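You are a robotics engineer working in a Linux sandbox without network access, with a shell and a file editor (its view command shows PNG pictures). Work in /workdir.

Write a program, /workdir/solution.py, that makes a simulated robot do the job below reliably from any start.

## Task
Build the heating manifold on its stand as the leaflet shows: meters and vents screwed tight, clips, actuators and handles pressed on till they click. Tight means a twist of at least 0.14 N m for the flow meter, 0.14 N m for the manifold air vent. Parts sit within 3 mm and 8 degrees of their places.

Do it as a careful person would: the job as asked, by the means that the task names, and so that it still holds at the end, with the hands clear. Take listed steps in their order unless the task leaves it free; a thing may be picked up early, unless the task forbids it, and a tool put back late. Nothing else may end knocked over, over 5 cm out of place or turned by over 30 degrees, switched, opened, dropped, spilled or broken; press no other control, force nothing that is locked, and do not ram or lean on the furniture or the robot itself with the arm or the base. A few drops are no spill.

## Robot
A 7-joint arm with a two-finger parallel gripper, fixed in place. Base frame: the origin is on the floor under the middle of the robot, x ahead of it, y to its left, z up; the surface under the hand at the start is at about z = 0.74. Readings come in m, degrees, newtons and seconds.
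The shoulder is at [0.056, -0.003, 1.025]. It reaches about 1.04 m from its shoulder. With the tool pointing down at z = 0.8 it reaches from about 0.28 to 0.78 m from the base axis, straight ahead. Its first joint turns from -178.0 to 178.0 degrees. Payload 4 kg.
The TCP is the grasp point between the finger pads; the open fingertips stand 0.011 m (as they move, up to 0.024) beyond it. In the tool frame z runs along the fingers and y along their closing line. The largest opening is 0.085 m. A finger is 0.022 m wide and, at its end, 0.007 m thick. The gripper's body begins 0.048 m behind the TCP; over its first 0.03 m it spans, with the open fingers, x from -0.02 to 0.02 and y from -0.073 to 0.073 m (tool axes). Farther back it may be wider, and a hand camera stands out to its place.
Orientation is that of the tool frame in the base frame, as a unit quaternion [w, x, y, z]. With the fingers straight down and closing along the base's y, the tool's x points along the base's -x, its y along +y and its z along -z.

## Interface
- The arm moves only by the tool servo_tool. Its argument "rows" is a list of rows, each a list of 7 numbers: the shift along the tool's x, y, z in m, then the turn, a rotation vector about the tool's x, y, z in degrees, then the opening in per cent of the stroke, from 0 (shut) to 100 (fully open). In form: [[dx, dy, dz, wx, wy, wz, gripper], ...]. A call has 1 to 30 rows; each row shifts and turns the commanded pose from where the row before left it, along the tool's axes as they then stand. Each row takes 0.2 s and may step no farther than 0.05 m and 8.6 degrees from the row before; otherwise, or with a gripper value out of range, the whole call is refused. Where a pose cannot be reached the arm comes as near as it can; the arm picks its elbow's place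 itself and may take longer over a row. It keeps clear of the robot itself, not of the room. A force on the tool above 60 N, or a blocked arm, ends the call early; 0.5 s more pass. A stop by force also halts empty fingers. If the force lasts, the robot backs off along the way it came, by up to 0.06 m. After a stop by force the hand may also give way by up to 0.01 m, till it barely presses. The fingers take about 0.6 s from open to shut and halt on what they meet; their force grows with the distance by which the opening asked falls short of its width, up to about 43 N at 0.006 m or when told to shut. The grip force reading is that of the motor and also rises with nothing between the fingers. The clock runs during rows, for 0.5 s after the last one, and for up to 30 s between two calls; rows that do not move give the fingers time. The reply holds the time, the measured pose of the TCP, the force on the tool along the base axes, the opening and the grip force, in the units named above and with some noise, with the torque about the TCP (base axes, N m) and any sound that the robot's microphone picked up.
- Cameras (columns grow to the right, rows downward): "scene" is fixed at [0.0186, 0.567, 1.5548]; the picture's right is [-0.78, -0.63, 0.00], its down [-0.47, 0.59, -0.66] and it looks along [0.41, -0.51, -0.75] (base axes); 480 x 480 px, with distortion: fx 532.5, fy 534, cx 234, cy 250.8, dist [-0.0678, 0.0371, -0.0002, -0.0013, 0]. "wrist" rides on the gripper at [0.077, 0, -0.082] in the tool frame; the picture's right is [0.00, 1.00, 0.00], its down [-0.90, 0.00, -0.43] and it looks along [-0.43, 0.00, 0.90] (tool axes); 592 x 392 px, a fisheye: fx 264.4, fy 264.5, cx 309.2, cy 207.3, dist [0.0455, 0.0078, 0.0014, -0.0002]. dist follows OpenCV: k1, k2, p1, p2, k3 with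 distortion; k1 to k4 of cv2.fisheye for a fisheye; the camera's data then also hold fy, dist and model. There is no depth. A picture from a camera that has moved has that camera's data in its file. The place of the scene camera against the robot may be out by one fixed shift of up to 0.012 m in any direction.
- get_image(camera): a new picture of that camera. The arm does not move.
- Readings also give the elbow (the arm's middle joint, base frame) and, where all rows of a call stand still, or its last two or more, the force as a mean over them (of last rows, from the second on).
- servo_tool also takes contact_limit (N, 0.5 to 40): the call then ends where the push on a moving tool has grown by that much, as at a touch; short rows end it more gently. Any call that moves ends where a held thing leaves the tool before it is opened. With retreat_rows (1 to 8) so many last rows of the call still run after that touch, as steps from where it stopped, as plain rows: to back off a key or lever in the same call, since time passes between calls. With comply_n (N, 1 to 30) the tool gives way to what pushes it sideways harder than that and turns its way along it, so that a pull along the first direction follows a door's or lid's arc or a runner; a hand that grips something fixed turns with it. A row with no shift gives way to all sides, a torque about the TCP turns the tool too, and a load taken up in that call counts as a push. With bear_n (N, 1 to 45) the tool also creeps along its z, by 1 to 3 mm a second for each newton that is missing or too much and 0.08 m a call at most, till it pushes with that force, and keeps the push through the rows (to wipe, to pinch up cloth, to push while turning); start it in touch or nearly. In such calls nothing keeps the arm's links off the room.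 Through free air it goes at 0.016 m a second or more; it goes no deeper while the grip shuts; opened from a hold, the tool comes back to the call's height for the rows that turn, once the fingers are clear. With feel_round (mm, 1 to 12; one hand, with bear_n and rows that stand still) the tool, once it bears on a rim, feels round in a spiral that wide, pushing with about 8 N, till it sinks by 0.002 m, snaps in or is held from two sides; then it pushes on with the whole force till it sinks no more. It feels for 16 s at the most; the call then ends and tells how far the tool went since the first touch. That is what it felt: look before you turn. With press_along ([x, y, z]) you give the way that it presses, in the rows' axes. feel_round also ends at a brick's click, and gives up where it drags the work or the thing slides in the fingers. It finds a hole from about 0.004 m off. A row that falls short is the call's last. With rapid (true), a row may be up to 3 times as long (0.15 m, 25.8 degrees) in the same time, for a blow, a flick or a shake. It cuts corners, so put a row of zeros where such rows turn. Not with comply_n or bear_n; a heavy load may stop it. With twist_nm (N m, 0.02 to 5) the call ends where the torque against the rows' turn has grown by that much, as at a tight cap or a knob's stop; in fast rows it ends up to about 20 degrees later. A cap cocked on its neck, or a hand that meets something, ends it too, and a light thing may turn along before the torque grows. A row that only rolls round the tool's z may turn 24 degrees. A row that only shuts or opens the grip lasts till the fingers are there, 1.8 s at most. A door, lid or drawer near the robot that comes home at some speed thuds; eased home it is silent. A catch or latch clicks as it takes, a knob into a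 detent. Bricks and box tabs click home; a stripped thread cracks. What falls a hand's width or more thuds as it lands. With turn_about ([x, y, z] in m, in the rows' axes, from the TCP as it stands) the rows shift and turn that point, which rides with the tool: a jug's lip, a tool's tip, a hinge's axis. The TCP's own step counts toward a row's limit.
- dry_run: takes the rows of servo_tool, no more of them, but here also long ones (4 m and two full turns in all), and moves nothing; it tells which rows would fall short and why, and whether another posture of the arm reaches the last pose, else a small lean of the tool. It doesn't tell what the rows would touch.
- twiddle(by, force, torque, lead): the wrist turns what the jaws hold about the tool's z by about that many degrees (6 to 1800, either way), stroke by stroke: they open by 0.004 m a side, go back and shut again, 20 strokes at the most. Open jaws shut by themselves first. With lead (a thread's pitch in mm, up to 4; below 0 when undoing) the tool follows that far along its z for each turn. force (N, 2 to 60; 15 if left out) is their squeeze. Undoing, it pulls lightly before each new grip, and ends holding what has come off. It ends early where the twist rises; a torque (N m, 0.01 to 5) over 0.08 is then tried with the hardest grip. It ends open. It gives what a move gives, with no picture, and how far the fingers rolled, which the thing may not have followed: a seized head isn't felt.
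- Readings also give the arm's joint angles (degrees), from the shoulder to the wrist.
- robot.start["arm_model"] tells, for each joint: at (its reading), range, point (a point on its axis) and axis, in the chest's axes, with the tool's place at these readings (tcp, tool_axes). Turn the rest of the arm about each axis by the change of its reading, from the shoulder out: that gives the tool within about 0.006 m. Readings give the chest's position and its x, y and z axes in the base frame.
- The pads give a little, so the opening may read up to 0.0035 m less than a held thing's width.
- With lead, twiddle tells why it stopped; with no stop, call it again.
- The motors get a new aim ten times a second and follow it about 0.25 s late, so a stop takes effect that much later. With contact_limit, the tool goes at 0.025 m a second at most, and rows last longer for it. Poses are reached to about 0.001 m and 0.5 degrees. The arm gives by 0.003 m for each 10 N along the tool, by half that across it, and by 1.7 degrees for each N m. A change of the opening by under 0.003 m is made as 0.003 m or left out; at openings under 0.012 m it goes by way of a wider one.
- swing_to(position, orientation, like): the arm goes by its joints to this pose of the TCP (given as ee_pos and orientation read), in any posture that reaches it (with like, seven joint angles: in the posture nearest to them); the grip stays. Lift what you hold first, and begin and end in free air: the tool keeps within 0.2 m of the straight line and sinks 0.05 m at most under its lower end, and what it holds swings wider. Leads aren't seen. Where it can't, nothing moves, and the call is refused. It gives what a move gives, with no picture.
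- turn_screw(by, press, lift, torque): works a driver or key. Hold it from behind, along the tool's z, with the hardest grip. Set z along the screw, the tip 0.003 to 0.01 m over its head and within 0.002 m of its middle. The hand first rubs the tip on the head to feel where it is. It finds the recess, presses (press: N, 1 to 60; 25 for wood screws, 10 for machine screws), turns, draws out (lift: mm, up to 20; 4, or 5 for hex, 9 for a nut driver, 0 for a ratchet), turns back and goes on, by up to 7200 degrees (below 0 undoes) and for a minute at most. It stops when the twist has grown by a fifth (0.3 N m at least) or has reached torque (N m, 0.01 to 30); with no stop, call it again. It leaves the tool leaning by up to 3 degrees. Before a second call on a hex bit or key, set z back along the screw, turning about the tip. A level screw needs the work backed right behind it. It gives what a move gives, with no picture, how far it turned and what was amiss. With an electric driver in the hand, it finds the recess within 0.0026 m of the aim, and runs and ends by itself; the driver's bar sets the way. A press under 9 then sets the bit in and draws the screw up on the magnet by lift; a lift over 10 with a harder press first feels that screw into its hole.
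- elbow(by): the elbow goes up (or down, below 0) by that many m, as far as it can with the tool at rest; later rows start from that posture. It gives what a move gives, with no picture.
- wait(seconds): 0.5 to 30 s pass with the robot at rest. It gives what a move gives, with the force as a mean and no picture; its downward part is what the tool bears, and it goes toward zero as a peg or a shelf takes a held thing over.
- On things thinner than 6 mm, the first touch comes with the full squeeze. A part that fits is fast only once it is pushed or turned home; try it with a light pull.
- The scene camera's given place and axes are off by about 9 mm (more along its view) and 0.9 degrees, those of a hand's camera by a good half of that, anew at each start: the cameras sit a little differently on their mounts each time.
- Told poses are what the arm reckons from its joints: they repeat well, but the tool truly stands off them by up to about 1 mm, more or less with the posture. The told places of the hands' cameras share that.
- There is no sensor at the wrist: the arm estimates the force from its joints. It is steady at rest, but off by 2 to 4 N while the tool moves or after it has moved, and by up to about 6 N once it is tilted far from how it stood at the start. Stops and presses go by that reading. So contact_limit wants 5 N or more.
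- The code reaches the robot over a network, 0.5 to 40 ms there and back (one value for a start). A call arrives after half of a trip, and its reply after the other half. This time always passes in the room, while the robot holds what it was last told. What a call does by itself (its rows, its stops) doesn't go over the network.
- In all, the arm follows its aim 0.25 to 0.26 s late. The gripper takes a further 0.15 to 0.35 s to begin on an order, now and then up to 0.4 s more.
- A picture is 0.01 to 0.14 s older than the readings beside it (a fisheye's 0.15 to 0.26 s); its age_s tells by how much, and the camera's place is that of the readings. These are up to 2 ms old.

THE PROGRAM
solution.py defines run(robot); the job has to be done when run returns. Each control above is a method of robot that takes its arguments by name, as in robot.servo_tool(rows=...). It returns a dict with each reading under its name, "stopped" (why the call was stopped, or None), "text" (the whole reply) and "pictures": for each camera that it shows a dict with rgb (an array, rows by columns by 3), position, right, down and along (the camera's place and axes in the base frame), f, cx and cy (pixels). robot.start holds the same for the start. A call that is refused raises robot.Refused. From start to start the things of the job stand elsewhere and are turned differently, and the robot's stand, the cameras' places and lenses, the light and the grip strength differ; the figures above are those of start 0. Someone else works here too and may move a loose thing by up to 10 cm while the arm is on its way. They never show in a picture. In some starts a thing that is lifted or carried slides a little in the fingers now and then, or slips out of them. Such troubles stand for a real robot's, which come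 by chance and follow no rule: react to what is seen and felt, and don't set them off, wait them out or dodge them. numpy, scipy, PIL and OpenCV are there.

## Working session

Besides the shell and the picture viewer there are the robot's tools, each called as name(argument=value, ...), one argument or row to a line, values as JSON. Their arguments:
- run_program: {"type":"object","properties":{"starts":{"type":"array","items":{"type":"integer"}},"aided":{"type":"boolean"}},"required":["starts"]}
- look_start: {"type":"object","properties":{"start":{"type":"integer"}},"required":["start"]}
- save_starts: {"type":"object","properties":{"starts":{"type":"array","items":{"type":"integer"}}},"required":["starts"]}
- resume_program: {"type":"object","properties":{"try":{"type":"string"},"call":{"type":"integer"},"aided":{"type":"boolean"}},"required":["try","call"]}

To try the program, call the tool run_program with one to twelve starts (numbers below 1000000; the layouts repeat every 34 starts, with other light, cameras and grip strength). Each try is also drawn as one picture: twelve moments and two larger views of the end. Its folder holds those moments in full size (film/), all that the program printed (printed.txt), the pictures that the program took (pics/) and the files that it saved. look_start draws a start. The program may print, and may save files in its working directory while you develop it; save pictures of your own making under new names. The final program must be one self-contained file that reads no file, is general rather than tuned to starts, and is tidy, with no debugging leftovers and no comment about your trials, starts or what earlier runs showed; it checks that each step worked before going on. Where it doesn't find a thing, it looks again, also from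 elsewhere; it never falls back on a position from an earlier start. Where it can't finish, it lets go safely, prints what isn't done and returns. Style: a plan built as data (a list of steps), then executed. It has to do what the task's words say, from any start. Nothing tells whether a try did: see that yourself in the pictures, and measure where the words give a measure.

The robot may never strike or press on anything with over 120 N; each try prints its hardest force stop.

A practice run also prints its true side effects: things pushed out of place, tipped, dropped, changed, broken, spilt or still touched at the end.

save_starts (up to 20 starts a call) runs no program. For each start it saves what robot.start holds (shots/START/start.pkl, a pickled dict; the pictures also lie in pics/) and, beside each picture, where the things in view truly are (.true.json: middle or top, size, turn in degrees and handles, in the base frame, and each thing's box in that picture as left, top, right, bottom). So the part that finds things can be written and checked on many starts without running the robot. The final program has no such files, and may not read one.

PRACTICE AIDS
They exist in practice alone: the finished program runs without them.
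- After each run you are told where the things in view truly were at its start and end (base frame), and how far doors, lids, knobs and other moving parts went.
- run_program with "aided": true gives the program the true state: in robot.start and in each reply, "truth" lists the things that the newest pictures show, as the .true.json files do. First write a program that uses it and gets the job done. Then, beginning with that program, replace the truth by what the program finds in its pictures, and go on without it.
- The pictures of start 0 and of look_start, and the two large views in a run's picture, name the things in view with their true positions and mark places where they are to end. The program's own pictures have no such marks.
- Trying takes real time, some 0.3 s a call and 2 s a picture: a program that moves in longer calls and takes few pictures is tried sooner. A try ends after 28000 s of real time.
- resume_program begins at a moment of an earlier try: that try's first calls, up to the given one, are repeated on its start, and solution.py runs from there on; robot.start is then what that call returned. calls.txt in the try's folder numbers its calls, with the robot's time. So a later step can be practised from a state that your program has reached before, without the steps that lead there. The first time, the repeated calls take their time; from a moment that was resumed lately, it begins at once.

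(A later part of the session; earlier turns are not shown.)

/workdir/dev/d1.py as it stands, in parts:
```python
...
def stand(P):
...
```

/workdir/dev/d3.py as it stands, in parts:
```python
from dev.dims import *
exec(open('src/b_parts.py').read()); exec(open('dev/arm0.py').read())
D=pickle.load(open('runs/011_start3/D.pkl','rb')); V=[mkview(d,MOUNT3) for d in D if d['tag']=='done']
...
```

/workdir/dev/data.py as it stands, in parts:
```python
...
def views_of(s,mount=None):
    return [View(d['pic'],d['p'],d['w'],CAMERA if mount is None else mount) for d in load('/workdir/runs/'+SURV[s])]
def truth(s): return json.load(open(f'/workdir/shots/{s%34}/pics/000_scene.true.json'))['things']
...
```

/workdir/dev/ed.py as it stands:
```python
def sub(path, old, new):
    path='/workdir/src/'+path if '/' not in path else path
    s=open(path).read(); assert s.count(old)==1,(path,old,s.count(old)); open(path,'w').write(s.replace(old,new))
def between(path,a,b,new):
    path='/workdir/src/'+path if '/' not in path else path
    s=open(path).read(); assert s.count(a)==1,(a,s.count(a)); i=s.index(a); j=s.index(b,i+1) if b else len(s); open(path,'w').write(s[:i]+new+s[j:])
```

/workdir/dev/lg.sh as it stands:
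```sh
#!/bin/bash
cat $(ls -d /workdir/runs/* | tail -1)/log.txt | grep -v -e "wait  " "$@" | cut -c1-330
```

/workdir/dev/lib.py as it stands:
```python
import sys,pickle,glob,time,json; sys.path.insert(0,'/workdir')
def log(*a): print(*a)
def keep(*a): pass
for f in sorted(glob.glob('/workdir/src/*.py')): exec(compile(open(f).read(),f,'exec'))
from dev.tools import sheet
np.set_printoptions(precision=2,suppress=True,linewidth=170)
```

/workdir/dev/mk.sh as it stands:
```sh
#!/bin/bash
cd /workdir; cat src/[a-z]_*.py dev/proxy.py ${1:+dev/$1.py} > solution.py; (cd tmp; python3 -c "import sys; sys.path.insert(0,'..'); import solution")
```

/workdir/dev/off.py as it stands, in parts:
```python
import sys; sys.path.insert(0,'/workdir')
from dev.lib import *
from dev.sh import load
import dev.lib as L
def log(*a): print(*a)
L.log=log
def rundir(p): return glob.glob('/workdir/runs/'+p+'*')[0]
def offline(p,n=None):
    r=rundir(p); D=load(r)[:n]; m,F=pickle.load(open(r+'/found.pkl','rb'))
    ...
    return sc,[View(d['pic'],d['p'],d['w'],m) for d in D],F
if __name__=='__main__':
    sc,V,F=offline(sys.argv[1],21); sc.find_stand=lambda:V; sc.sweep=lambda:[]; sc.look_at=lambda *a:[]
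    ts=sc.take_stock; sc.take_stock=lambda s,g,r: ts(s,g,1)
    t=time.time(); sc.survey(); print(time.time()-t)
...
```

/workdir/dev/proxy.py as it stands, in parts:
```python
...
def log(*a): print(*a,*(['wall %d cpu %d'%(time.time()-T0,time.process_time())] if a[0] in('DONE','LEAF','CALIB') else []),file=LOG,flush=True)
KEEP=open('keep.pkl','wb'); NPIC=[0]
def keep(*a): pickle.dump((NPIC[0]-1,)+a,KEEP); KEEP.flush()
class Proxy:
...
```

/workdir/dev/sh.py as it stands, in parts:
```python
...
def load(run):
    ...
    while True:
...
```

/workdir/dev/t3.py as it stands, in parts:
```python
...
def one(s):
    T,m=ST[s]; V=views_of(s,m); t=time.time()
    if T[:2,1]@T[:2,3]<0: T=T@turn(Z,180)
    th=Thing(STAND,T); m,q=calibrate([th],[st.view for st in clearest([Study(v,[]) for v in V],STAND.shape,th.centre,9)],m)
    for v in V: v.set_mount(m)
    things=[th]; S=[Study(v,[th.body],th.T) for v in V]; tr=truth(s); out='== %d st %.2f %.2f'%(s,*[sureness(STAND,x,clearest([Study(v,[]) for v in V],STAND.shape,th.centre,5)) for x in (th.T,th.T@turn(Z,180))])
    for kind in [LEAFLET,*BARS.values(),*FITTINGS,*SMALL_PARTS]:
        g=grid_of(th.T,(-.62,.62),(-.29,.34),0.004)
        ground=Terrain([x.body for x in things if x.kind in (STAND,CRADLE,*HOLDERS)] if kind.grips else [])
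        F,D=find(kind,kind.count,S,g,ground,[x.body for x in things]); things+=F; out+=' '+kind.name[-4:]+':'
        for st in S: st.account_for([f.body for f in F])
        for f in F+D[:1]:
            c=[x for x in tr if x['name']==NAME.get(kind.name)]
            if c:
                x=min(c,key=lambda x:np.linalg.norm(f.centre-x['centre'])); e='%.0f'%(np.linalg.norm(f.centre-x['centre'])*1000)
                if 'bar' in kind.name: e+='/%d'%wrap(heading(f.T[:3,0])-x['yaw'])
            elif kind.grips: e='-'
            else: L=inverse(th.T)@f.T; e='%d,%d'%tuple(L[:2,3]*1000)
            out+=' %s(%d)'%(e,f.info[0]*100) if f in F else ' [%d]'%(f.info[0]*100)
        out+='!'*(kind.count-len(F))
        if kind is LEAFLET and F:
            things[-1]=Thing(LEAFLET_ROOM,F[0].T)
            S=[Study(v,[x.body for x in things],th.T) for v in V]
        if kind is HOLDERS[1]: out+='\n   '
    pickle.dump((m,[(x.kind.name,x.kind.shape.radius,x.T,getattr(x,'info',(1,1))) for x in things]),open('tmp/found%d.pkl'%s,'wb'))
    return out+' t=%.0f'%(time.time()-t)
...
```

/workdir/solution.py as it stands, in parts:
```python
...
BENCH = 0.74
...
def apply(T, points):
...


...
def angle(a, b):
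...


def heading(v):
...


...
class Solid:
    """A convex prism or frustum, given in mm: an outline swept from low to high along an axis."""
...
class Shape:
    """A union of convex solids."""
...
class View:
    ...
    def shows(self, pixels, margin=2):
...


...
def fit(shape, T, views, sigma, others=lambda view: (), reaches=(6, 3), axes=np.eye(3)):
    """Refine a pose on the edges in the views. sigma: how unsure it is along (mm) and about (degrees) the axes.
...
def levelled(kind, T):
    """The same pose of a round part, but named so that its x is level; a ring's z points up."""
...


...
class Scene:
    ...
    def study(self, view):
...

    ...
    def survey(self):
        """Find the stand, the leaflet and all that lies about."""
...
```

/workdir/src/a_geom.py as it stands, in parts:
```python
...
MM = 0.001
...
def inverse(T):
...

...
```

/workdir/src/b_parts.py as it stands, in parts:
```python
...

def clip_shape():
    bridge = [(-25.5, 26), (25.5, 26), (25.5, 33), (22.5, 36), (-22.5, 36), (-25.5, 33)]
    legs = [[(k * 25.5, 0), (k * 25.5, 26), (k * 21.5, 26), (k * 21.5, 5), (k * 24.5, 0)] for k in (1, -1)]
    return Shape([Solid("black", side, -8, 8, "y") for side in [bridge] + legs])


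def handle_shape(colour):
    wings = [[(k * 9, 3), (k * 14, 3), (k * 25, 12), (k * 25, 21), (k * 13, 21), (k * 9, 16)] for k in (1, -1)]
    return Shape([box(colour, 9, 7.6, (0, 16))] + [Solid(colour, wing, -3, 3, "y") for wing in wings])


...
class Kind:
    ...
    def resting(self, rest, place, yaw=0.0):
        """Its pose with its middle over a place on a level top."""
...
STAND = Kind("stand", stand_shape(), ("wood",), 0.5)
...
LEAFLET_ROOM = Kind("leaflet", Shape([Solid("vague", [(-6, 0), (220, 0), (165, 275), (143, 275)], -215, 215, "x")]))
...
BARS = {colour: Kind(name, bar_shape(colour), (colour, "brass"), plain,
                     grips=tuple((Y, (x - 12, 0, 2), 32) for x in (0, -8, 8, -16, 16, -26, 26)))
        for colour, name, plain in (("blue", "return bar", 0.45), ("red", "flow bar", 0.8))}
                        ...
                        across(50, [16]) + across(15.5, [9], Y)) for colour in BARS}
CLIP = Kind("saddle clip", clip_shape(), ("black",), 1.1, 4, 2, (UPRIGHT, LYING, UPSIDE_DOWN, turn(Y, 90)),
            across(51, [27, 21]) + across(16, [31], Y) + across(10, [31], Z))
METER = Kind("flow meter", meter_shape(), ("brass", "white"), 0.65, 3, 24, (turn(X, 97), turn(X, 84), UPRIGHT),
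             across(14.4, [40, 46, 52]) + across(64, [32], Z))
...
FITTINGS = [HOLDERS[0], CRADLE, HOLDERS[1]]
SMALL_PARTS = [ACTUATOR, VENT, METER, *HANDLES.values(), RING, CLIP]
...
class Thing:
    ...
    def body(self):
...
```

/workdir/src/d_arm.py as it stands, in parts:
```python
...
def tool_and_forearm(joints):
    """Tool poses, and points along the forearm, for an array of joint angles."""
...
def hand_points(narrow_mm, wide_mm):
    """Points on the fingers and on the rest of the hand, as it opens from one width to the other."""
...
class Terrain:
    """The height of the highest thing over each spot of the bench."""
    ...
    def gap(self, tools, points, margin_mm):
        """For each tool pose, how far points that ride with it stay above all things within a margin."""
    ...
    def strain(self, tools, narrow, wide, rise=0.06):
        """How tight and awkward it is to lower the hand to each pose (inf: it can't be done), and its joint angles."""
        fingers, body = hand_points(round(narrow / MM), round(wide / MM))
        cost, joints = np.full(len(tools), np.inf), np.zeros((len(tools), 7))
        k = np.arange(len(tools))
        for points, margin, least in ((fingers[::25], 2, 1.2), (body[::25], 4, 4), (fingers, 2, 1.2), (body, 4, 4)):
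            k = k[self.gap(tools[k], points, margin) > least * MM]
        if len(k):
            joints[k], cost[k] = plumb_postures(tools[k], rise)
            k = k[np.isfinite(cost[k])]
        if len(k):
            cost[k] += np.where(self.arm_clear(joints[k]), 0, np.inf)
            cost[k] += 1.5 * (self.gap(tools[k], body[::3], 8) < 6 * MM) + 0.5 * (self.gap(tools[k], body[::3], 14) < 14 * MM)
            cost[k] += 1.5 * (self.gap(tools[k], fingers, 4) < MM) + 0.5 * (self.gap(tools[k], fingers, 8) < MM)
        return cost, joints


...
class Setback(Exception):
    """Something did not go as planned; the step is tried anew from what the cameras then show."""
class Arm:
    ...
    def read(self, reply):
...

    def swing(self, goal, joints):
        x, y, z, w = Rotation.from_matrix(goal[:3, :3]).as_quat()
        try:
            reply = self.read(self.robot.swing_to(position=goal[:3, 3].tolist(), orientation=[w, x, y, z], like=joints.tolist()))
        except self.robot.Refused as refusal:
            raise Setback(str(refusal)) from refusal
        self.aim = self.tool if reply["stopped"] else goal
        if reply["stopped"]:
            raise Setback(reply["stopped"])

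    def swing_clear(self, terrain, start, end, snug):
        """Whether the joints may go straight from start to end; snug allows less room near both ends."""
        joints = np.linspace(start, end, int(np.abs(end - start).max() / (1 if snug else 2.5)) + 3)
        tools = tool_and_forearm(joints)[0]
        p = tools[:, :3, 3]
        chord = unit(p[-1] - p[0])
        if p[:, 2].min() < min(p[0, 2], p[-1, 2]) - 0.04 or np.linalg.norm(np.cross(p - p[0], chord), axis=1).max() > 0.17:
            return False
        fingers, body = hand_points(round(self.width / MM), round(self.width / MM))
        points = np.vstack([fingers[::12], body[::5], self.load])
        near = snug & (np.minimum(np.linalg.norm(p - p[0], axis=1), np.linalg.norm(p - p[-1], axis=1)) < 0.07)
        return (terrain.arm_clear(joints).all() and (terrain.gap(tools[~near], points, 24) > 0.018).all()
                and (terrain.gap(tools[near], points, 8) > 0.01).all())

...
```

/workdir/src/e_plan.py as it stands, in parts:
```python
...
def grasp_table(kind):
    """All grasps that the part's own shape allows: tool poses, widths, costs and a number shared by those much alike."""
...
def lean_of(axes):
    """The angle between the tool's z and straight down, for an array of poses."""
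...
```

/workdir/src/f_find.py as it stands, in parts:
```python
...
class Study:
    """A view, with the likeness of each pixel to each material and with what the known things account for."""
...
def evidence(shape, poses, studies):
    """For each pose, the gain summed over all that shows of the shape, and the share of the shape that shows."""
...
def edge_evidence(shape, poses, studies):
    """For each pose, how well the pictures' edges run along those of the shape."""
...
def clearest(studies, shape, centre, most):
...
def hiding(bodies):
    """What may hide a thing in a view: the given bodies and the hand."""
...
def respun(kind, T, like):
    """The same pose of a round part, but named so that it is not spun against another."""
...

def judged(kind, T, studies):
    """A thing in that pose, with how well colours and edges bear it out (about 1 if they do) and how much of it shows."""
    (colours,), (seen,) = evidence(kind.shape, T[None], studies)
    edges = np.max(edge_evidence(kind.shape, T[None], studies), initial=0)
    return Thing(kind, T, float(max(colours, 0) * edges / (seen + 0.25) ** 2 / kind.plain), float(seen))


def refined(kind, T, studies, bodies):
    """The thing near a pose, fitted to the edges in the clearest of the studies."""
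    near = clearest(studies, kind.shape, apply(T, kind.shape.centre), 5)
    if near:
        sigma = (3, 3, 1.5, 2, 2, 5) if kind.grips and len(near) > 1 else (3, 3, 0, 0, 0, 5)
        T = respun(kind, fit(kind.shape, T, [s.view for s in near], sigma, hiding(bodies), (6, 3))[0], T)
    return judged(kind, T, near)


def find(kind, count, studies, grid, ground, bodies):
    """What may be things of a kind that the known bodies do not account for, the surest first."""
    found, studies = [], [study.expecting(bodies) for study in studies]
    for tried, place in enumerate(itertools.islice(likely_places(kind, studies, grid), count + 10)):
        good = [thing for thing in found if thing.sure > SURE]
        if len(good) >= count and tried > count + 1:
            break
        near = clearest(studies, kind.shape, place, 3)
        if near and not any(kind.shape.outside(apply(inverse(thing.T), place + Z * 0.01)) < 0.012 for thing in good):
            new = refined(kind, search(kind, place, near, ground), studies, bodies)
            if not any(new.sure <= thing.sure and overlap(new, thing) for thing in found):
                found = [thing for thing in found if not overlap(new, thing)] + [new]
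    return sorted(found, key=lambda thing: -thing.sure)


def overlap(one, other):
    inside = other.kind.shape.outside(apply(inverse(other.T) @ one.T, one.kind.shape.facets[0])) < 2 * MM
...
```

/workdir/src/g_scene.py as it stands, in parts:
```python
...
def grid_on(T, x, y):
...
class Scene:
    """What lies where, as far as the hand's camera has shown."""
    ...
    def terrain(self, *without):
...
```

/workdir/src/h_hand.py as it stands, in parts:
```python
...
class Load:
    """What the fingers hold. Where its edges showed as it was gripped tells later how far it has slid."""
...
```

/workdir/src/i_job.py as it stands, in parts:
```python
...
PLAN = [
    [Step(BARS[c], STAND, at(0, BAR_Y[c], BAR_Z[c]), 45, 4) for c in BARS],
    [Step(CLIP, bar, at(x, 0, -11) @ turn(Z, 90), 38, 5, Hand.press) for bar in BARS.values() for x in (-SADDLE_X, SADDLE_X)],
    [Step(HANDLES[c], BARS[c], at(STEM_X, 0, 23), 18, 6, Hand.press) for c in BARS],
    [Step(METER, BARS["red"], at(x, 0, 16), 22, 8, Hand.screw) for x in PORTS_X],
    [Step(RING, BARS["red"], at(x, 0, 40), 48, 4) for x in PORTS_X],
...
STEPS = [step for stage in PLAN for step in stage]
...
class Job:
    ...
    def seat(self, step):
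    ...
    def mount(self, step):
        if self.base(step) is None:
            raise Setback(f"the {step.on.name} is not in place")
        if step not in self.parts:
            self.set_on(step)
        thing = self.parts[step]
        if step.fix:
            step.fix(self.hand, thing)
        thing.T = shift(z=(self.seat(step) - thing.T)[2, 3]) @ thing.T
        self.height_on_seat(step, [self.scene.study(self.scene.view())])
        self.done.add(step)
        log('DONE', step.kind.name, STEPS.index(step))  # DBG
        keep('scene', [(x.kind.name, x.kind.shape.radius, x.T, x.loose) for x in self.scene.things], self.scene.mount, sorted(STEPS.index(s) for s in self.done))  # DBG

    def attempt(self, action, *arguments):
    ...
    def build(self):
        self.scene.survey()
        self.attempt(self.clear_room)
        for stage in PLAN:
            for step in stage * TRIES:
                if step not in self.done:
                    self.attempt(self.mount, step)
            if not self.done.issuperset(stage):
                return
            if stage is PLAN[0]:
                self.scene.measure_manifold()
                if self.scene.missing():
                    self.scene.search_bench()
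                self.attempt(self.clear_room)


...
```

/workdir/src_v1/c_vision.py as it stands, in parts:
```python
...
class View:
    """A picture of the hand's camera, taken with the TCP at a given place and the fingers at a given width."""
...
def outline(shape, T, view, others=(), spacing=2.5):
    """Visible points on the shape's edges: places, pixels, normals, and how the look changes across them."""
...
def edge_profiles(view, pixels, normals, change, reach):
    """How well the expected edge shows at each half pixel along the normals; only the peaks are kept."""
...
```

resume_program(
  try="025_start3",
  call=338,
)

```text
start 3: the program crashed; ended at 631 s after 0 calls; force stops 0; side effects: mf clip2 is still touched; picture: runs/026_start3/film.png
truly, at the start (base frame, m): flow bar middle [0.335, 0.142, 0.782], turned -90.0 degrees; return bar middle [0.335, -0.238, 0.782], turned -90.0 degrees; red lock ring middle [0.535, 0.243, 0.747], turned -87.0 degrees; red lock ring middle [0.395, 0.444, 0.747], turned -52.0 degrees; red lock ring middle [0.273, 0.042, 0.747], turned -9.0 degrees; saddle clip middle [0.348, 0.358, 0.748], turned -46.0 degrees; saddle clip middle [0.553, 0.4, 0.748], turned -95.0 degrees; saddle clip middle [0.466, -0.422, 0.748], turned -103.0 degrees; saddle clip middle [0.258, -0.172, 0.748], turned -162.0 degrees; flow meter middle [0.66, 0.13, 0.751], turned -3.0 degrees; valve actuator middle [0.62, -0.363, 0.76], turned -2.0 degrees; flow meter middle [0.675, 0.062, 0.751], turned -81.0 degrees; valve actuator middle [0.688, 0.001, 0.76], turned -82.0 degrees; flow meter middle [0.489, 0.149, 0.751], turned 124.0 degrees; valve actuator middle [0.586, -0.248, 0.76], turned 1.0 degrees; manifold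 air vent middle [0.723, 0.214, 0.754], turned 65.0 degrees
truly, at the end (base frame, m): flow bar middle [0.57, -0.044, 0.857], turned -90.0 degrees; return bar middle [0.48, -0.043, 0.802], turned -90.0 degrees; red lock ring middle [0.535, 0.243, 0.747], turned -87.0 degrees; red lock ring middle [0.395, 0.444, 0.747], turned -52.0 degrees; red lock ring middle [0.273, 0.042, 0.747], turned -9.0 degrees; saddle clip middle [0.348, 0.358, 0.748], turned -46.0 degrees; saddle clip middle [0.552, 0.401, 0.803], turned 174.0 degrees; saddle clip middle [0.48, -0.138, 0.814], turned 89.0 degrees; saddle clip middle [0.258, -0.172, 0.748], turned -162.0 degrees; flow meter middle [0.66, 0.13, 0.751], turned -3.0 degrees; valve actuator middle [0.62, -0.363, 0.76], turned -2.0 degrees; flow meter middle [0.675, 0.062, 0.751], turned -81.0 degrees; valve actuator middle [0.688, 0.001, 0.76], turned -82.0 degrees; flow meter middle [0.489, 0.149, 0.751], turned 124.0 degrees; valve actuator middle [0.586, -0.248, 0.76], turned 1.0 degrees; red butterfly handle middle [0.445, -0.331, 0.748], turned -60.0 degrees
Traceback (most recent call last):
  File "solution.py", line 1883, in run
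    robot=Proxy(robot); a=Arm(robot); a.opening=0; log(a.joints,np.round(a.tool,3))
                                                   ~~~^^^^^^^^^^^^^^^^^^^^^^^^^^^^^
  File "solution.py", line 1858, in log
    def log(*a): print(*a,*(['wall %d cpu %d'%(time.time()-T0,time.process_time())] if a[0] in('DONE','LEAF','CALIB') else []),file=LOG,flush=True)
                                                                                       ^^^^^^^^^^^^^^^^^^^^^^^^^^^^^^
ValueError: The truth value of an array with more than one element is ambiguous. Use a.any() or a.all()
```

```bash
cd /workdir && dev/lg.sh
```

```text
(no output)
```

```bash
cd /workdir && sed -i "s/if a\[0\] in('DONE'/if str(a[0]) in('DONE'/" dev/proxy.py && dev/mk.sh s4
```

```text
(no output)
```

resume_program(
  try="025_start3",
  call=338,
)

```text
start 3: the program ran to its end; ended at 659 s after 3 calls; force stops 0; side effects: mf clip2 is still touched; picture: runs/027_start3/film.png
truly, at the start (base frame, m): flow bar middle [0.335, 0.142, 0.782], turned -90.0 degrees; return bar middle [0.335, -0.238, 0.782], turned -90.0 degrees; red lock ring middle [0.535, 0.243, 0.747], turned -87.0 degrees; red lock ring middle [0.395, 0.444, 0.747], turned -52.0 degrees; red lock ring middle [0.273, 0.042, 0.747], turned -9.0 degrees; saddle clip middle [0.348, 0.358, 0.748], turned -46.0 degrees; saddle clip middle [0.553, 0.4, 0.748], turned -95.0 degrees; saddle clip middle [0.466, -0.422, 0.748], turned -103.0 degrees; saddle clip middle [0.258, -0.172, 0.748], turned -162.0 degrees; flow meter middle [0.66, 0.13, 0.751], turned -3.0 degrees; valve actuator middle [0.62, -0.363, 0.76], turned -2.0 degrees; flow meter middle [0.675, 0.062, 0.751], turned -81.0 degrees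; valve actuator middle [0.688, 0.001, 0.76], turned -82.0 degrees; flow meter middle [0.489, 0.149, 0.751], turned 124.0 degrees; valve actuator middle [0.586, -0.248, 0.76], turned 1.0 degrees; manifold air vent middle [0.723, 0.214, 0.754], turned 65.0 degrees
truly, at the end (base frame, m): flow bar middle [0.57, -0.044, 0.857], turned -90.0 degrees; return bar middle [0.48, -0.043, 0.802], turned -90.0 degrees; red lock ring middle [0.535, 0.243, 0.747], turned -87.0 degrees; red lock ring middle [0.395, 0.444, 0.747], turned -52.0 degrees; red lock ring middle [0.273, 0.042, 0.747], turned -9.0 degrees; saddle clip middle [0.348, 0.358, 0.748], turned -46.0 degrees; saddle clip middle [0.553, 0.401, 0.803], turned 50.0 degrees; saddle clip middle [0.48, -0.138, 0.814], turned 89.0 degrees; saddle clip middle [0.258, -0.172, 0.748], turned -162.0 degrees; flow meter middle [0.66, 0.13, 0.751], turned -3.0 degrees; valve actuator middle [0.62, -0.363, 0.76], turned -2.0 degrees; flow meter middle [0.675, 0.062, 0.751], turned -81.0 degrees; valve actuator middle [0.688, 0.001, 0.76], turned -82.0 degrees; flow meter middle [0.489, 0.149, 0.751], turned 124.0 degrees; valve actuator middle [0.586, -0.248, 0.76], turned 1.0 degrees; red butterfly handle middle [0.445, -0.331, 0.748], turned -60.0 degrees
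```

```bash
cd /workdir && dev/lg.sh
```

```text
[ 24.7  48.    0.9  89.6 -54.7  38.4 -74.8] [[-0.053 -0.998  0.039  0.55 ]
 [-0.824  0.066  0.563  0.39 ]
 [-0.564 -0.002 -0.826  0.819]
 [ 0.     0.     0.     1.   ]]
0.4 120 [ 44.  51.   0. 121. -15. -48.   3.] clear False False sink 0.06 dev 0.094 0.041
0.6 150 [ 23.  52.   0. 116.  44. -46. -10.] clear False False sink 0.055 dev 0.169 0.083
0.7 60 [  63.   64.    0.   73.   63.   67. -132.] clear False False sink 0.08 dev 0.151 0.147
0.7 210 [ 14.  72.   0.  53. -53.  82. 128.] clear True True sink 0.0 dev 0.021 0.021
1 swing swing<run<<module> 645.4 [571.8 377.2 804.1] F [-1.6, -3.4, 2.4] q [13, 72, -2, 54, -52, 82, 128] w 0.0513 39.2
2 swing swing<run<<module> 659.2 [550.7 389.5 818.7] F [-0.8, -2.7, 2.9] q [25, 48, 1, 89, -54, 39, -75] w 0.0513 39.5
0.8 90 [ 59.  54.   0. 105. -75. -47.  26.] clear False False sink 0.039 dev 0.062 0.041
0.9 180 [ 13.  58.   0.  91. -81.  54. 143.] clear True True sink 0.002 dev 0.014 0.014
REFUSED swing_to swing<run<<module> it found no way there; nothing moved [24.9, 48.1, 1.3, 89.2, -54.5, 38.9, -75.1] [0.5507, 0.3895, 0.8187] {'position': [0.564, 0.375, 0.804], 'orientation': [-0.328, 0.623, 0.627, 0.332], 'like': [13.374, 57.879, 0.0, 91.274, -81.291, 54.302, 142.66]}
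```

```bash
cd /workdir && cat > dev/s4.py <<'EOF'
def run(robot):
    robot=Proxy(robot); a=Arm(robot); a.opening=0
    q0=a.joints.copy(); q0[2]=0; q1=np.array([13.374, 57.879, 0.0, 91.274, -81.291, 54.302, 142.66])
    def go(q,tag):
        try: a.swing(tool_and_forearm(q[None])[0][0],q); return True
        except Setback: log('   no',tag); return False
    def d(**k):
        q=np.zeros(7)
        for n,v in k.items(): q[int(n[1])-1]=v
        return q
    for tag,q in [('same',q1),('higher',q1+d(j2=-10)),('j7-15',q1+d(j7=-15)),('j7-40',q1+d(j7=-40)),('j7-80',q1+d(j7=-80)),('j7 only',q0+d(j7=218)),('j7 only',q0+d(j7=245)),('no j7',q1+d(j7=-218))]:
        if go(q,tag): go(q0,'back')
    go((q0+q1)/2,'half'); go(q1,'rest'); go(q0,'back')
EOF
dev/mk.sh s4
```

```text
(no output)
```

resume_program(
  try="025_start3",
  call=338,
)

```text
start 3: the program ran to its end; ended at 683 s after 14 calls; force stops 0; side effects: mf clip2 is still touched; picture: runs/028_start3/film.png
truly, at the start (base frame, m): flow bar middle [0.335, 0.142, 0.782], turned -90.0 degrees; return bar middle [0.335, -0.238, 0.782], turned -90.0 degrees; red lock ring middle [0.535, 0.243, 0.747], turned -87.0 degrees; red lock ring middle [0.395, 0.444, 0.747], turned -52.0 degrees; red lock ring middle [0.273, 0.042, 0.747], turned -9.0 degrees; saddle clip middle [0.348, 0.358, 0.748], turned -46.0 degrees; saddle clip middle [0.553, 0.4, 0.748], turned -95.0 degrees; saddle clip middle [0.466, -0.422, 0.748], turned -103.0 degrees; saddle clip middle [0.258, -0.172, 0.748], turned -162.0 degrees; flow meter middle [0.66, 0.13, 0.751], turned -3.0 degrees; valve actuator middle [0.62, -0.363, 0.76], turned -2.0 degrees; flow meter middle [0.675, 0.062, 0.751],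 turned -81.0 degrees; valve actuator middle [0.688, 0.001, 0.76], turned -82.0 degrees; flow meter middle [0.489, 0.149, 0.751], turned 124.0 degrees; valve actuator middle [0.586, -0.248, 0.76], turned 1.0 degrees; manifold air vent middle [0.723, 0.214, 0.754], turned 65.0 degrees
truly, at the end (base frame, m): flow bar middle [0.57, -0.044, 0.857], turned -90.0 degrees; return bar middle [0.48, -0.043, 0.802], turned -90.0 degrees; red lock ring middle [0.535, 0.243, 0.747], turned -87.0 degrees; red lock ring middle [0.395, 0.444, 0.747], turned -52.0 degrees; red lock ring middle [0.273, 0.042, 0.747], turned -9.0 degrees; saddle clip middle [0.348, 0.358, 0.748], turned -46.0 degrees; saddle clip middle [0.565, 0.39, 0.791], turned -90.0 degrees; saddle clip middle [0.48, -0.138, 0.814], turned 89.0 degrees; saddle clip middle [0.258, -0.172, 0.748], turned -162.0 degrees; valve actuator middle [0.62, -0.363, 0.76], turned -2.0 degrees; flow meter middle [0.675, 0.062, 0.751], turned -81.0 degrees; valve actuator middle [0.688, 0.001, 0.76], turned -82.0 degrees; flow meter middle [0.489, 0.149, 0.751], turned 124.0 degrees; valve actuator middle [0.586, -0.248, 0.76], turned 1.0 degrees; manifold air vent middle [0.723, 0.214, 0.754], turned 65.0 degrees; red butterfly handle middle [0.445, -0.331, 0.748], turned -60.0 degrees
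```

```bash
cd /workdir && dev/lg.sh | cut -c1-150
```

```text
REFUSED swing_to swing<go<run it found no way there; nothing moved [24.7, 48.0, 0.9, 89.6, -54.7, 38.4, -74.8] [0.5505, 0.3896, 0.8187] {'position': [
   no same
REFUSED swing_to swing<go<run it found no way there; nothing moved [24.7, 48.0, 0.9, 89.6, -54.7, 38.4, -74.8] [0.5505, 0.3896, 0.8187] {'position': [
   no higher
REFUSED swing_to swing<go<run it found no way there; nothing moved [24.7, 48.0, 0.9, 89.6, -54.7, 38.4, -74.8] [0.5505, 0.3896, 0.8187] {'position': [
   no j7-15
1 swing swing<go<run 641.5 [564.6 375.4 804.5] F [-0.9, -3.4, 3.1] q [12, 58, -2, 91, -80, 53, 102] w 0.0513 39.2
2 swing swing<go<run 651.7 [544.8 395.2 820.5] F [-0.9, -2.0, 2.9] q [24, 48, 0, 90, -54, 38, -75] w 0.0513 39.5
3 swing swing<go<run 659.2 [564.  375.  803.5] F [-1.3, -4.1, 3.9] q [12, 58, -2, 91, -80, 53, 62] w 0.0513 40.1
4 swing swing<go<run 666.8 [545.  395.7 820.1] F [-2.7, -2.3, 0.4] q [25, 48, 1, 89, -55, 39, -75] w 0.0513 38.9
REFUSED swing_to swing<go<run it found no way there; nothing moved [25.2, 48.0, 0.9, 89.4, -54.8, 39.0, -74.7] [0.545, 0.3957, 0.8201] {'position': [0
   no j7 only
REFUSED swing_to swing<go<run it found no way there; nothing moved [25.2, 48.0, 0.9, 89.4, -54.8, 39.0, -74.7] [0.545, 0.3957, 0.8201] {'position': [0
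   no j7 only
5 swing swing<go<run 668.9 [564.4 375.1 804.2] F [-1.5, -3.1, 4.3] q [13, 58, 0, 91, -81, 54, -76] w 0.0513 40.0
6 swing swing<go<run 670.9 [544.8 395.7 820.5] F [-0.7, -1.6, 1.9] q [24, 48, 0, 90, -55, 38, -74] w 0.0513 39.6
7 swing swing<go<run 677.0 [543.9 386.8 804.9] F [-2.2, -2.8, 1.8] q [18, 53, -2, 90, -66, 45, 33] w 0.0513 39.4
8 swing swing<go<run 683.2 [564.  374.7 803.5] F [-1.3, -4.3, 2.6] q [12, 58, -2, 91, -80, 53, 143] w 0.0513 39.0
REFUSED swing_to swing<go<run it found no way there; nothing moved [11.9, 58.0, -2.2, 91.4, -80.1, 52.9, 142.6] [0.564, 0.3747, 0.8035] {'position': [
   no back
```

```bash
cd /workdir && grep FIND runs/025_start3/log.txt | cut -c1-170; cat >> dev/off.py <<'EOF'
def kept(p):
    K=[]; f=open(rundir(p)+'/keep.pkl','rb')
    while True:
        try: K.append(pickle.load(f))
        except Exception: return K
KINDS=[STAND,LEAFLET_ROOM,*BARS.values(),*FITTINGS,*SMALL_PARTS]
def kind_of(name,radius=None): return min([k for k in KINDS if k.name==name],key=lambda k:abs(k.shape.radius-(radius or 0)))
def job_at(rec):
    job=Job.__new__(Job); job.scene=sc=Scene(None); sc.unknown=[]; sc.mount=rec[3]
    sc.things=[Thing(kind_of(n,r),T,loose=l) for n,r,T,l in rec[2]]; sc.stand=sc.things[0]; return job
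EOF
python3 - <<'EOF'
s=open('/workdir/dev/off.py').read(); i=s.index("if __name__"); j=s.index('def kept'); open('/workdir/dev/off.py','w').write(s[:i]+s[j:]+s[i:j])
EOF
cat > dev/p3.py <<'EOF'
from dev.off import *
job=job_at([k for k in kept('025_') if k[1]=='scene'][-1]); sc=job.scene; te=sc.terrain()
f,b=hand_points(51,59); G,w,c,a=grasp_table(CLIP); k=np.nonzero((lean_of(G)<1)&(w>.04)&(np.abs(G[:,1,3])<1e-6))[0][:4]
for st in STEPS[2:4]:
    T=job.seat(st)@G[k]; print(inverse(sc.stand.T)@job.seat(st)[:,3]*1000,te.gap(T,b,4)*1000,te.gap(T,b,2)*1000)
EOF
python3 -m dev.p3
```

```text
  FIND return bar 1 [(0.77, 336, -238, 785)]
  FIND flow bar 1 [(1.14, 335, 142, 785)]
  FIND holder 1 [(0.96, 594, 211, 748), (0.14, 464, 295, 748)]
  FIND cradle 2 [(2.11, 335, -245, 759), (1.11, 335, 135, 759), (0.0, 475, 282, 759)]
  FIND holder 1 [(0.82, 464, 325, 748)]
  FIND actuator 3 [(1.46, 688, 2, 761), (1.32, 619, -362, 761), (1.19, 586, -247, 761), (0.0, 665, 62, 766)]
  FIND air vent 2 [(1.06, 399, 244, 756), (1.06, 721, 214, 755), (0.0, 474, 143, 754)]
  FIND flow meter 3 [(1.31, 674, 62, 752), (1.08, 488, 149, 752), (0.95, 658, 130, 751)]
  FIND blue handle 1 [(1.13, 546, -423, 749)]
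  FIND red handle 1 [(1.17, 405, -251, 749), (0.1, 393, 437, 750)]
  FIND lock ring 3 [(1.36, 534, 243, 749), (1.14, 394, 443, 749), (1.01, 272, 42, 748)]
  FIND saddle clip 4 [(1.17, 466, -421, 750), (0.9, 551, 400, 749), (0.59, 348, 358, 750), (0.03, 371, -212, 767), (0.0, 258, -172, 749)]
  FIND saddle clip 2 [(0.58, 347, 358, 750), (0.03, 371, -212, 767), (0.0, 258, -172, 749)]
  FIND saddle clip 2 [(0.63, 347, 358, 749), (0.18, 371, 211, 767), (0.13, 360, 190, 763)]
  FIND saddle clip 1 [(0.13, 374, -221, 760), (0.07, 373, -185, 761)]
  FIND saddle clip 1 [(0.18, 369, -191, 763), (0.16, 369, -208, 762)]
  FIND saddle clip 1 [(0.08, 361, 188, 770), (0.05, 370, 211, 768)]
  FIND saddle clip 1 [(0.04, 259, -171, 749), (0.0, 617, 250, 785)]
  FIND saddle clip 1 [(0.0, 385, 221, 752), (0.0, 369, 136, 760)]
  FIND saddle clip 1 [(0.0, 348, 358, 748), (0.0, 493, 152, 758)]
  FIND saddle clip 1 [(0.01, 467, -414, 749), (0.0, 467, -331, 759)]
  FIND saddle clip 1 [(0.04, 350, 356, 749), (0.0, 401, 248, 752)]
[ -88.48  -43.68   55.97 1000.  ] [ 2.12  0.12 -2.88 -6.88] [13.01 11.01  8.01  4.01]
[  87.51  -45.04   55.98 1000.  ] [ 7.59  5.59  2.59 -1.41] [18.53 16.53 13.53  9.53]
```

```bash
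cd /workdir
python3 - <<'EOF'
from dev.ed import *
sub('d_arm.py','(body[::25], 4, 4), (fingers, 2, 1.2), (body, 4, 4))','(body[::25], 2, 3), (fingers, 2, 1.2), (body, 2, 3))')
sub('d_arm.py','''            cost[k] += 1.5 * (self.gap(tools[k], body[::3], 8) < 6 * MM) + 0.5 * (self.gap(tools[k], body[::3], 14) < 14 * MM)
            cost[k] += 1.5 * (self.gap(tools[k], fingers, 4) < MM) + 0.5 * (self.gap(tools[k], fingers, 8) < MM)
''','''            for points, margin, least, weight in ((body[::3], 4, 4, 2), (body[::3], 8, 7, 1.5), (body[::3], 14, 14, 0.5),
                                                  (fingers, 4, 1, 1.5), (fingers, 8, 1, 0.5)):
                cost[k] += weight * (self.gap(tools[k], points, margin) < least * MM)
''')
between('d_arm.py','    def swing(self, goal, joints):','    def swing_clear','''    def swing(self, goal, joints, splits=2):
        """By the joints to a pose; a long way, or one that is refused, is taken in halves."""
        if np.abs(joints - self.joints).max() < 170:
            x, y, z, w = Rotation.from_matrix(goal[:3, :3]).as_quat()
            with contextlib.suppress(self.robot.Refused):
                reply = self.read(self.robot.swing_to(position=goal[:3, 3].tolist(), orientation=[w, x, y, z], like=joints.tolist()))
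                self.aim = self.tool if reply["stopped"] else goal
                if reply["stopped"]:
                    raise Setback(reply["stopped"])
                return
        if not splits:
            raise Setback("the arm can't swing there")
        middle = (self.joints + joints) / 2
        self.swing(tool_and_forearm(middle[None])[0][0], middle, splits - 1)
        self.swing(goal, joints, splits - 1)

''')
EOF
cat > dev/t10.py <<'EOF'
from dev.off import *
from dev.data import SURV,views_of,truth
def scene_for(s):
    if isinstance(s,int):
        m,F=pickle.load(open('tmp/found%d.pkl'%s,'rb')); V=views_of(s,m); st=s
        things=[Thing(kind_of(n,r),T) for n,r,T,_ in F]
    else:
        rec=[k for k in kept(s) if k[1]=='scene'][0]; sc=job_at(rec).scene; things=sc.things; st=3
        V=[View(d['pic'],d['p'],d['w'],sc.mount) for d in load(rundir(s))[:21]]
    return things,V,st
def rim(kind,T,near,bodies):
    S=[]
    for st in near:
        v=st.view; p,uv,nn,ch,e=outline(kind.shape,T,v,hiding(bodies)(v)); k=ch.any(1)
        if k.sum():
            o,sc=edge_profiles(v,uv[k],nn[k],ch[k],3); S.append((sc*np.exp(-.5*(o/.9)**2)).max(1))
    return np.concatenate(S).mean() if S else 0
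def one(s):
    things,V,st=scene_for(s); bodies=[t.body for t in things if t.kind is not CLIP]; S=[Study(v,bodies,things[0].T) for v in V]
    F=find(CLIP,9,S,grid_on(things[0].T,(-.62,.62),(-.28,.34)),Terrain([t.body for t in things if t.kind in (STAND,*FITTINGS)]),bodies)
    tr=[x['centre'] for x in truth(st) if x['name']=='saddle clip']; out=[]
    for f in F:
        near=clearest(S,CLIP.shape,f.centre,5); (c,),(seen,)=evidence(CLIP.shape,f.T[None],near); e=np.max(edge_evidence(CLIP.shape,f.T[None],near),initial=0)
        out.append((int(min(np.linalg.norm(f.centre-x) for x in tr)<.004),f.sure,c/(seen+.25),e/(seen+.25),rim(CLIP,f.T,near,bodies),seen))
    return s,out
if __name__=='__main__':
    import multiprocessing as mp
    R=mp.Pool(2).map(one,list(SURV)+['025_']); A=np.array([r for s,o in R for r in o]); pickle.dump(R,open('tmp/clipfeat.pkl','wb'))
    print([(s,sum(r[0] for r in o)) for s,o in R]); T=A[A[:,0]==1]; F=A[A[:,0]==0]; print(len(T),len(F))
    print('true, weakest sure\n',T[np.argsort(T[:,1])[:8],1:]); print('true pct',np.percentile(T[:,1:],[0,10,50],axis=0)); print('false, best rim\n',F[np.argsort(-F[:,4])[:8],1:]);  print('false, best sure\n',F[np.argsort(-F[:,1])[:5],1:])
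EOF
export OMP_NUM_THREADS=1 OPENBLAS_NUM_THREADS=1; time python3 -m dev.t10
```

```text
multiprocessing.pool.RemoteTraceback: 
"""
Traceback (most recent call last):
  File "/workdir/dev/t10.py", line 19, in one
    things,V,st=scene_for(s); bodies=[t.body for t in things if t.kind is not CLIP]; S=[Study(v,bodies,things[0].T) for v in V]
                ~~~~~~~~~^^^
  File "/workdir/dev/t10.py", line 6, in scene_for
    things=[Thing(kind_of(n,r),T) for n,r,T,_ in F]
                  ~~~~~~~^^^^^
  File "/workdir/dev/off.py", line 18, in kind_of
    def kind_of(name,radius=None): return min([k for k in KINDS if k.name==name],key=lambda k:abs(k.shape.radius-(radius or 0)))
                                          ~~~^^^^^^^^^^^^^^^^^^^^^^^^^^^^^^^^^^^^^^^^^^^^^^^^^^^^^^^^^^^^^^^^^^^^^^^^^^^^^^^^^^^
ValueError: min() iterable argument is empty
"""

The above exception was the direct cause of the following exception:

Traceback (most recent call last):
  File "/workdir/dev/t10.py", line 28, in <module>
    R=mp.Pool(2).map(one,list(SURV)+['025_']); A=np.array([r for s,o in R for r in o]); pickle.dump(R,open('tmp/clipfeat.pkl','wb'))
ValueError: min() iterable argument is empty

real	0m39.349s
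user	1m7.152s
sys	0m2.962s
```

```bash
cd /workdir && python3 - <<'EOF'
import pickle
for s in (0,5,6,9,15,21,23,26,29,32):
    m,F=pickle.load(open('tmp/found%d.pkl'%s,'rb')); print(s,len(F),set(f[0] for f in F) if s==0 else [f[0] for f in F[:2]])
EOF
sed -i "s/things=\[Thing(kind_of(n,r),T) for n,r,T,_ in F\]/things=[Thing(kind_of(n,r),T) for n,r,T,_ in F if n in [k.name for k in KINDS]]/" dev/t10.py; export OMP_NUM_THREADS=1 OPENBLAS_NUM_THREADS=1; time python3 -m dev.t10
```

```text
0 25 {'actuator', 'cradle', 'flow bar', 'holder', 'saddle clip', 'leaflet', 'air vent', 'stand', 'lock ring', 'return bar', 'red handle', 'flow meter', 'blue handle'}
5 23 ['stand', 'leaflet']
6 24 ['stand', 'leaflet']
9 25 ['stand', 'leaflet']
15 25 ['stand', 'room for the leaflet']
21 22 ['stand', 'return bar']
23 24 ['stand', 'leaflet']
26 23 ['stand', 'leaflet']
29 25 ['stand', 'room for the leaflet']
32 24 ['stand', 'leaflet']
[(0, 4), (5, 4), (6, 4), (9, 4), (15, 4), (21, 4), (23, 2), (26, 3), (29, 4), (32, 4), ('025_', 4)]
41 99
true, weakest sure
 [[ 0.   -0.27  0.72  0.54  4.6 ]
 [ 0.18  0.27  0.74  0.6   4.6 ]
 [ 0.5   0.7   0.79  0.68  4.19]
 [ 0.54  0.76  0.78  0.56  4.41]
 [ 0.58  0.84  0.76  0.46  4.53]
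 [ 0.59  0.88  0.74  0.48  4.25]
 [ 0.6   0.76  0.86  0.82  3.89]
 [ 0.69  1.19  0.64  0.47  1.63]]
true pct [[ 0.   -0.27  0.58  0.31  1.63]
 [ 0.58  0.76  0.67  0.47  3.15]
 [ 1.01  1.46  0.78  0.59  4.24]]
false, best rim
 [[ 0.   -1.04  0.58  0.65  1.42]
 [ 1.18  1.82  0.72  0.54  3.71]
 [ 1.34  1.85  0.8   0.54  4.19]
 [ 0.18  1.02  0.45  0.44  1.18]
 [ 0.   -0.39  0.43  0.42  2.39]
 [ 0.   -0.11  0.5   0.41  3.14]
 [ 0.   -0.92  1.02  0.41  0.34]
 [ 0.   -0.09  0.45  0.4   1.53]]
false, best sure
 [[1.34 1.85 0.8  0.54 4.19]
 [1.18 1.82 0.72 0.54 3.71]
 [0.44 1.39 0.35 0.17 3.46]
 [0.41 1.97 0.27 0.13 2.63]
 [0.37 1.04 0.39 0.25 2.37]]
real	0m56.563s
user	1m44.830s
sys	0m2.874s
```

```bash
cd /workdir && python3 - <<'EOF'
from dev.ed import *
between('f_find.py','def judged(','def find(','''def judged(kind, T, studies):
    """A thing in that pose, with how well colours and edges bear it out (about 1 if they do) and how much of it shows."""
    (colours,), (seen,) = evidence(kind.shape, T[None], studies)
    colours, edges = colours / (seen + 0.25), np.max(edge_evidence(kind.shape, T[None], studies), initial=0) / (seen + 0.25)
    if "black" in kind.colours:             # black in the light looks like a shadow, but for its sharp edges
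        colours, edges = colours + 1.5, min(edges, 0.85) ** 3
    return Thing(kind, T, float(max(colours, 0) * edges / kind.plain), float(seen))


def at_rest(kind, T):
    """The exact pose of a thing that lies nearly in one of its rests on the bare bench, else None."""
    T = levelled(kind, T)
    if abs(apply(T, kind.shape.corners)[:, 2].min() - BENCH) < 2.5 * MM:
        for rest in kind.rests:
            if angle(T[2, :3], rest[2, :3]) < (3 if kind is METER else 5):
                return kind.resting(rest, np.r_[apply(T, kind.shape.centre)[:2], BENCH], heading(T[:3, :3] @ rest[0, :3]))
    return None


def refined(kind, T, studies, bodies):
    """The thing near a pose, fitted to the edges in the clearest of the studies."""
    near = clearest(studies, kind.shape, apply(T, kind.shape.centre), 5)
    views, level = [study.view for study in near], T
    if kind.grips and len(near) > 1:
        T = respun(kind, fit(kind.shape, T, views, (3, 3, 1.5, 2, 2, 5), hiding(bodies), (6, 3))[0], T)
        level = at_rest(kind, T) if kind in SMALL_PARTS else None
    if near and level is not None:
        T = respun(kind, fit(kind.shape, level, views, (3, 3, 0, 0, 0, 5), hiding(bodies), (6, 3) if level is T else (3,))[0], level)
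    return judged(kind, T, near)


''')
sub('b_parts.py','("black",), 1.1, 4','("black",), 1.0, 4')
between('b_parts.py','def clip_shape():','def handle_shape','''def clip_shape():
    bridge = [(-25.5, 28.3), (25.5, 28.3), (25.5, 33), (22.5, 36), (-22.5, 36), (-25.5, 33)]
    legs = [[(k * 25.5, 0), (k * 25.5, 28.3), (k * 21.5, 28.3), (k * 21.5, 5), (k * 24.5, 0)] for k in (1, -1)]
    pad = Solid("black", [(-6, 26), (6, 26), (8, 28.3), (-8, 28.3)], -21.5, 21.5, "x")
    return Shape([pad] + [Solid("black", side, -8, 8, "y") for side in [bridge] + legs])


''')
sub('i_job.py',"sorted(STEPS.index(s) for s in self.done))  # DBG","{STEPS.index(s): self.scene.things.index(self.parts[s]) for s in self.done}, self.arm.robot.n - 1)  # DBG")
sub('i_job.py',"log('DONE', step.kind.name, STEPS.index(step))  # DBG","log('DONE', step.kind.name, STEPS.index(step), 'resume', self.arm.robot.n - 1)  # DBG")
sub('i_job.py','''        self.scene.survey()
        self.attempt(self.clear_room)
''','''        if not resumed(self):  # DBG
            self.scene.survey()
            self.attempt(self.clear_room)
''')
sub('i_job.py',"            if stage is PLAN[0]:","            if stage is PLAN[0] and not RESUME[1] > 1:")
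s=open('dev/proxy.py').read()
s+='''
RESUME=('',-1)
def resumed(job):
    if not RESUME[0]: return False
    import glob
    f=open(glob.glob('/workdir/runs/'+RESUME[0]+'*')[0]+'/keep.pkl','rb')
    while True:
        rec=pickle.load(f)
        if rec[1]=='scene' and len(rec[4])==RESUME[1]: break
    kinds=[STAND,LEAFLET_ROOM,*BARS.values(),*FITTINGS,*SMALL_PARTS]; sc=job.scene; sc.unknown=[]; sc.mount=rec[3]
    sc.things=[Thing(min([k for k in kinds if k.name==n],key=lambda k:abs(k.shape.radius-r)),T,loose=l) for n,r,T,l in rec[2]]; sc.stand=sc.things[0]
    job.parts={STEPS[i]:sc.things[j] for i,j in rec[4].items()}; job.done=set(job.parts); job.arm.robot.n=rec[5]
    return True
'''
open('dev/proxy.py','w').write(s)
EOF
cat > dev/mk.sh <<'EOF'
#!/bin/bash
# mk.sh [devfile] | mk.sh RUNPREFIX NDONE
cd /workdir
if [ -n "$2" ]; then cat src/[a-z]_*.py dev/proxy.py > solution.py; echo "RESUME=('$1',$2)" >> solution.py
else cat src/[a-z]_*.py dev/proxy.py ${1:+dev/$1.py} > solution.py; fi
(cd tmp; python3 -c "import sys; sys.path.insert(0,'..'); import solution")
EOF
cat > dev/lq.sh <<'EOF'
#!/bin/bash
# short log: lq.sh [runprefix] [extra grep -v args]
R=$(ls -d /workdir/runs/${1}* | tail -1); shift
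grep -v -e " swing " -e " servo " -e " wait " -e "PIC" -e "recheck [^*]*$" -e "^  room " -e " twidd " "$@" $R/log.txt | cut -c1-170
EOF
chmod +x dev/lq.sh; sed -i 's/^def keep/RESUME=("",-1)\ndef keep/' dev/lib.py; export OMP_NUM_THREADS=1 OPENBLAS_NUM_THREADS=1; python3 -m dev.t10 | sed -n '1,7p;20,30p'; dev/mk.sh
```

```text
[(0, 4), (5, 4), (6, 4), (9, 4), (15, 4), (21, 4), (23, 3), (26, 3), (29, 4), (32, 4), ('025_', 3)]
41 101
true, weakest sure
 [[ 0.46 -0.41  0.75  0.54  4.59]
 [ 0.64  1.16  0.62  0.47  1.65]
 [ 0.7   1.68  0.6   0.31  3.07]
 [ 0.8   1.91  0.62  0.81  3.53]
 [ 0.16  0.06  0.47  0.41  2.84]
 [ 0.06 -0.25  0.36  0.4   2.4 ]
 [ 0.   -1.8   0.69  0.4   1.19]
 [ 0.24  0.13  0.53  0.38  3.35]]
false, best sure
 [[ 1.06  1.24  0.73  0.36  4.13]
 [ 1.02  1.73  0.68  0.53  3.74]
 [ 0.4  -0.31  0.7   0.3   0.44]
 [ 0.33  0.3   0.61  0.29  2.08]
 [ 0.33  0.48  0.62  0.17  0.85]]
```

run_program(
  starts=[3],
)

```text
start 3: the program ran to its end; ended at 2847 s after 1520 calls; force stops 0; side effects: none; picture: runs/029_start3/film.png
truly, at the start (base frame, m): flow bar middle [0.335, 0.142, 0.782], turned -90.0 degrees; return bar middle [0.335, -0.238, 0.782], turned -90.0 degrees; red lock ring middle [0.535, 0.243, 0.747], turned -87.0 degrees; red lock ring middle [0.395, 0.444, 0.747], turned -52.0 degrees; red lock ring middle [0.273, 0.042, 0.747], turned -9.0 degrees; saddle clip middle [0.348, 0.358, 0.748], turned -46.0 degrees; saddle clip middle [0.553, 0.4, 0.748], turned -95.0 degrees; saddle clip middle [0.466, -0.422, 0.748], turned -103.0 degrees; saddle clip middle [0.258, -0.172, 0.748], turned -162.0 degrees; flow meter middle [0.66, 0.13, 0.751], turned -3.0 degrees; valve actuator middle [0.62, -0.363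, 0.76], turned -2.0 degrees; flow meter middle [0.675, 0.062, 0.751], turned -81.0 degrees; valve actuator middle [0.688, 0.001, 0.76], turned -82.0 degrees; flow meter middle [0.489, 0.149, 0.751], turned 124.0 degrees; valve actuator middle [0.586, -0.248, 0.76], turned 1.0 degrees; manifold air vent middle [0.723, 0.214, 0.754], turned 65.0 degrees
truly, at the end (base frame, m): flow bar middle [0.57, -0.043, 0.857], turned -90.0 degrees; return bar middle [0.48, -0.043, 0.802], turned -90.0 degrees; red lock ring middle [0.569, 0.001, 0.909], turned -115.0 degrees; red lock ring middle [0.57, -0.099, 0.909], turned -122.0 degrees; red lock ring middle [0.571, -0.049, 0.909], turned -24.0 degrees; saddle clip middle [0.57, -0.138, 0.869], turned 90.0 degrees; saddle clip middle [0.57, 0.038, 0.869], turned 90.0 degrees; saddle clip middle [0.48, -0.138, 0.814], turned 89.0 degrees; saddle clip middle [0.48, 0.038, 0.814], turned -90.0 degrees; flow meter middle [0.57, -0.049, 0.91], turned 159.0 degrees; valve actuator middle [0.48, -0.099, 0.851], turned -97.0 degrees; flow meter middle [0.57, 0.001, 0.91], turned 3.0 degrees; valve actuator middle [0.48, 0.001, 0.851], turned -90.0 degrees; flow meter middle [0.57, -0.099, 0.91], turned 167.0 degrees; valve actuator middle [0.48, -0.049, 0.851], turned -82.0 degrees; manifold air vent middle [0.571, -0.177, 0.907], turned -130.0 degrees
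Not done: []
```

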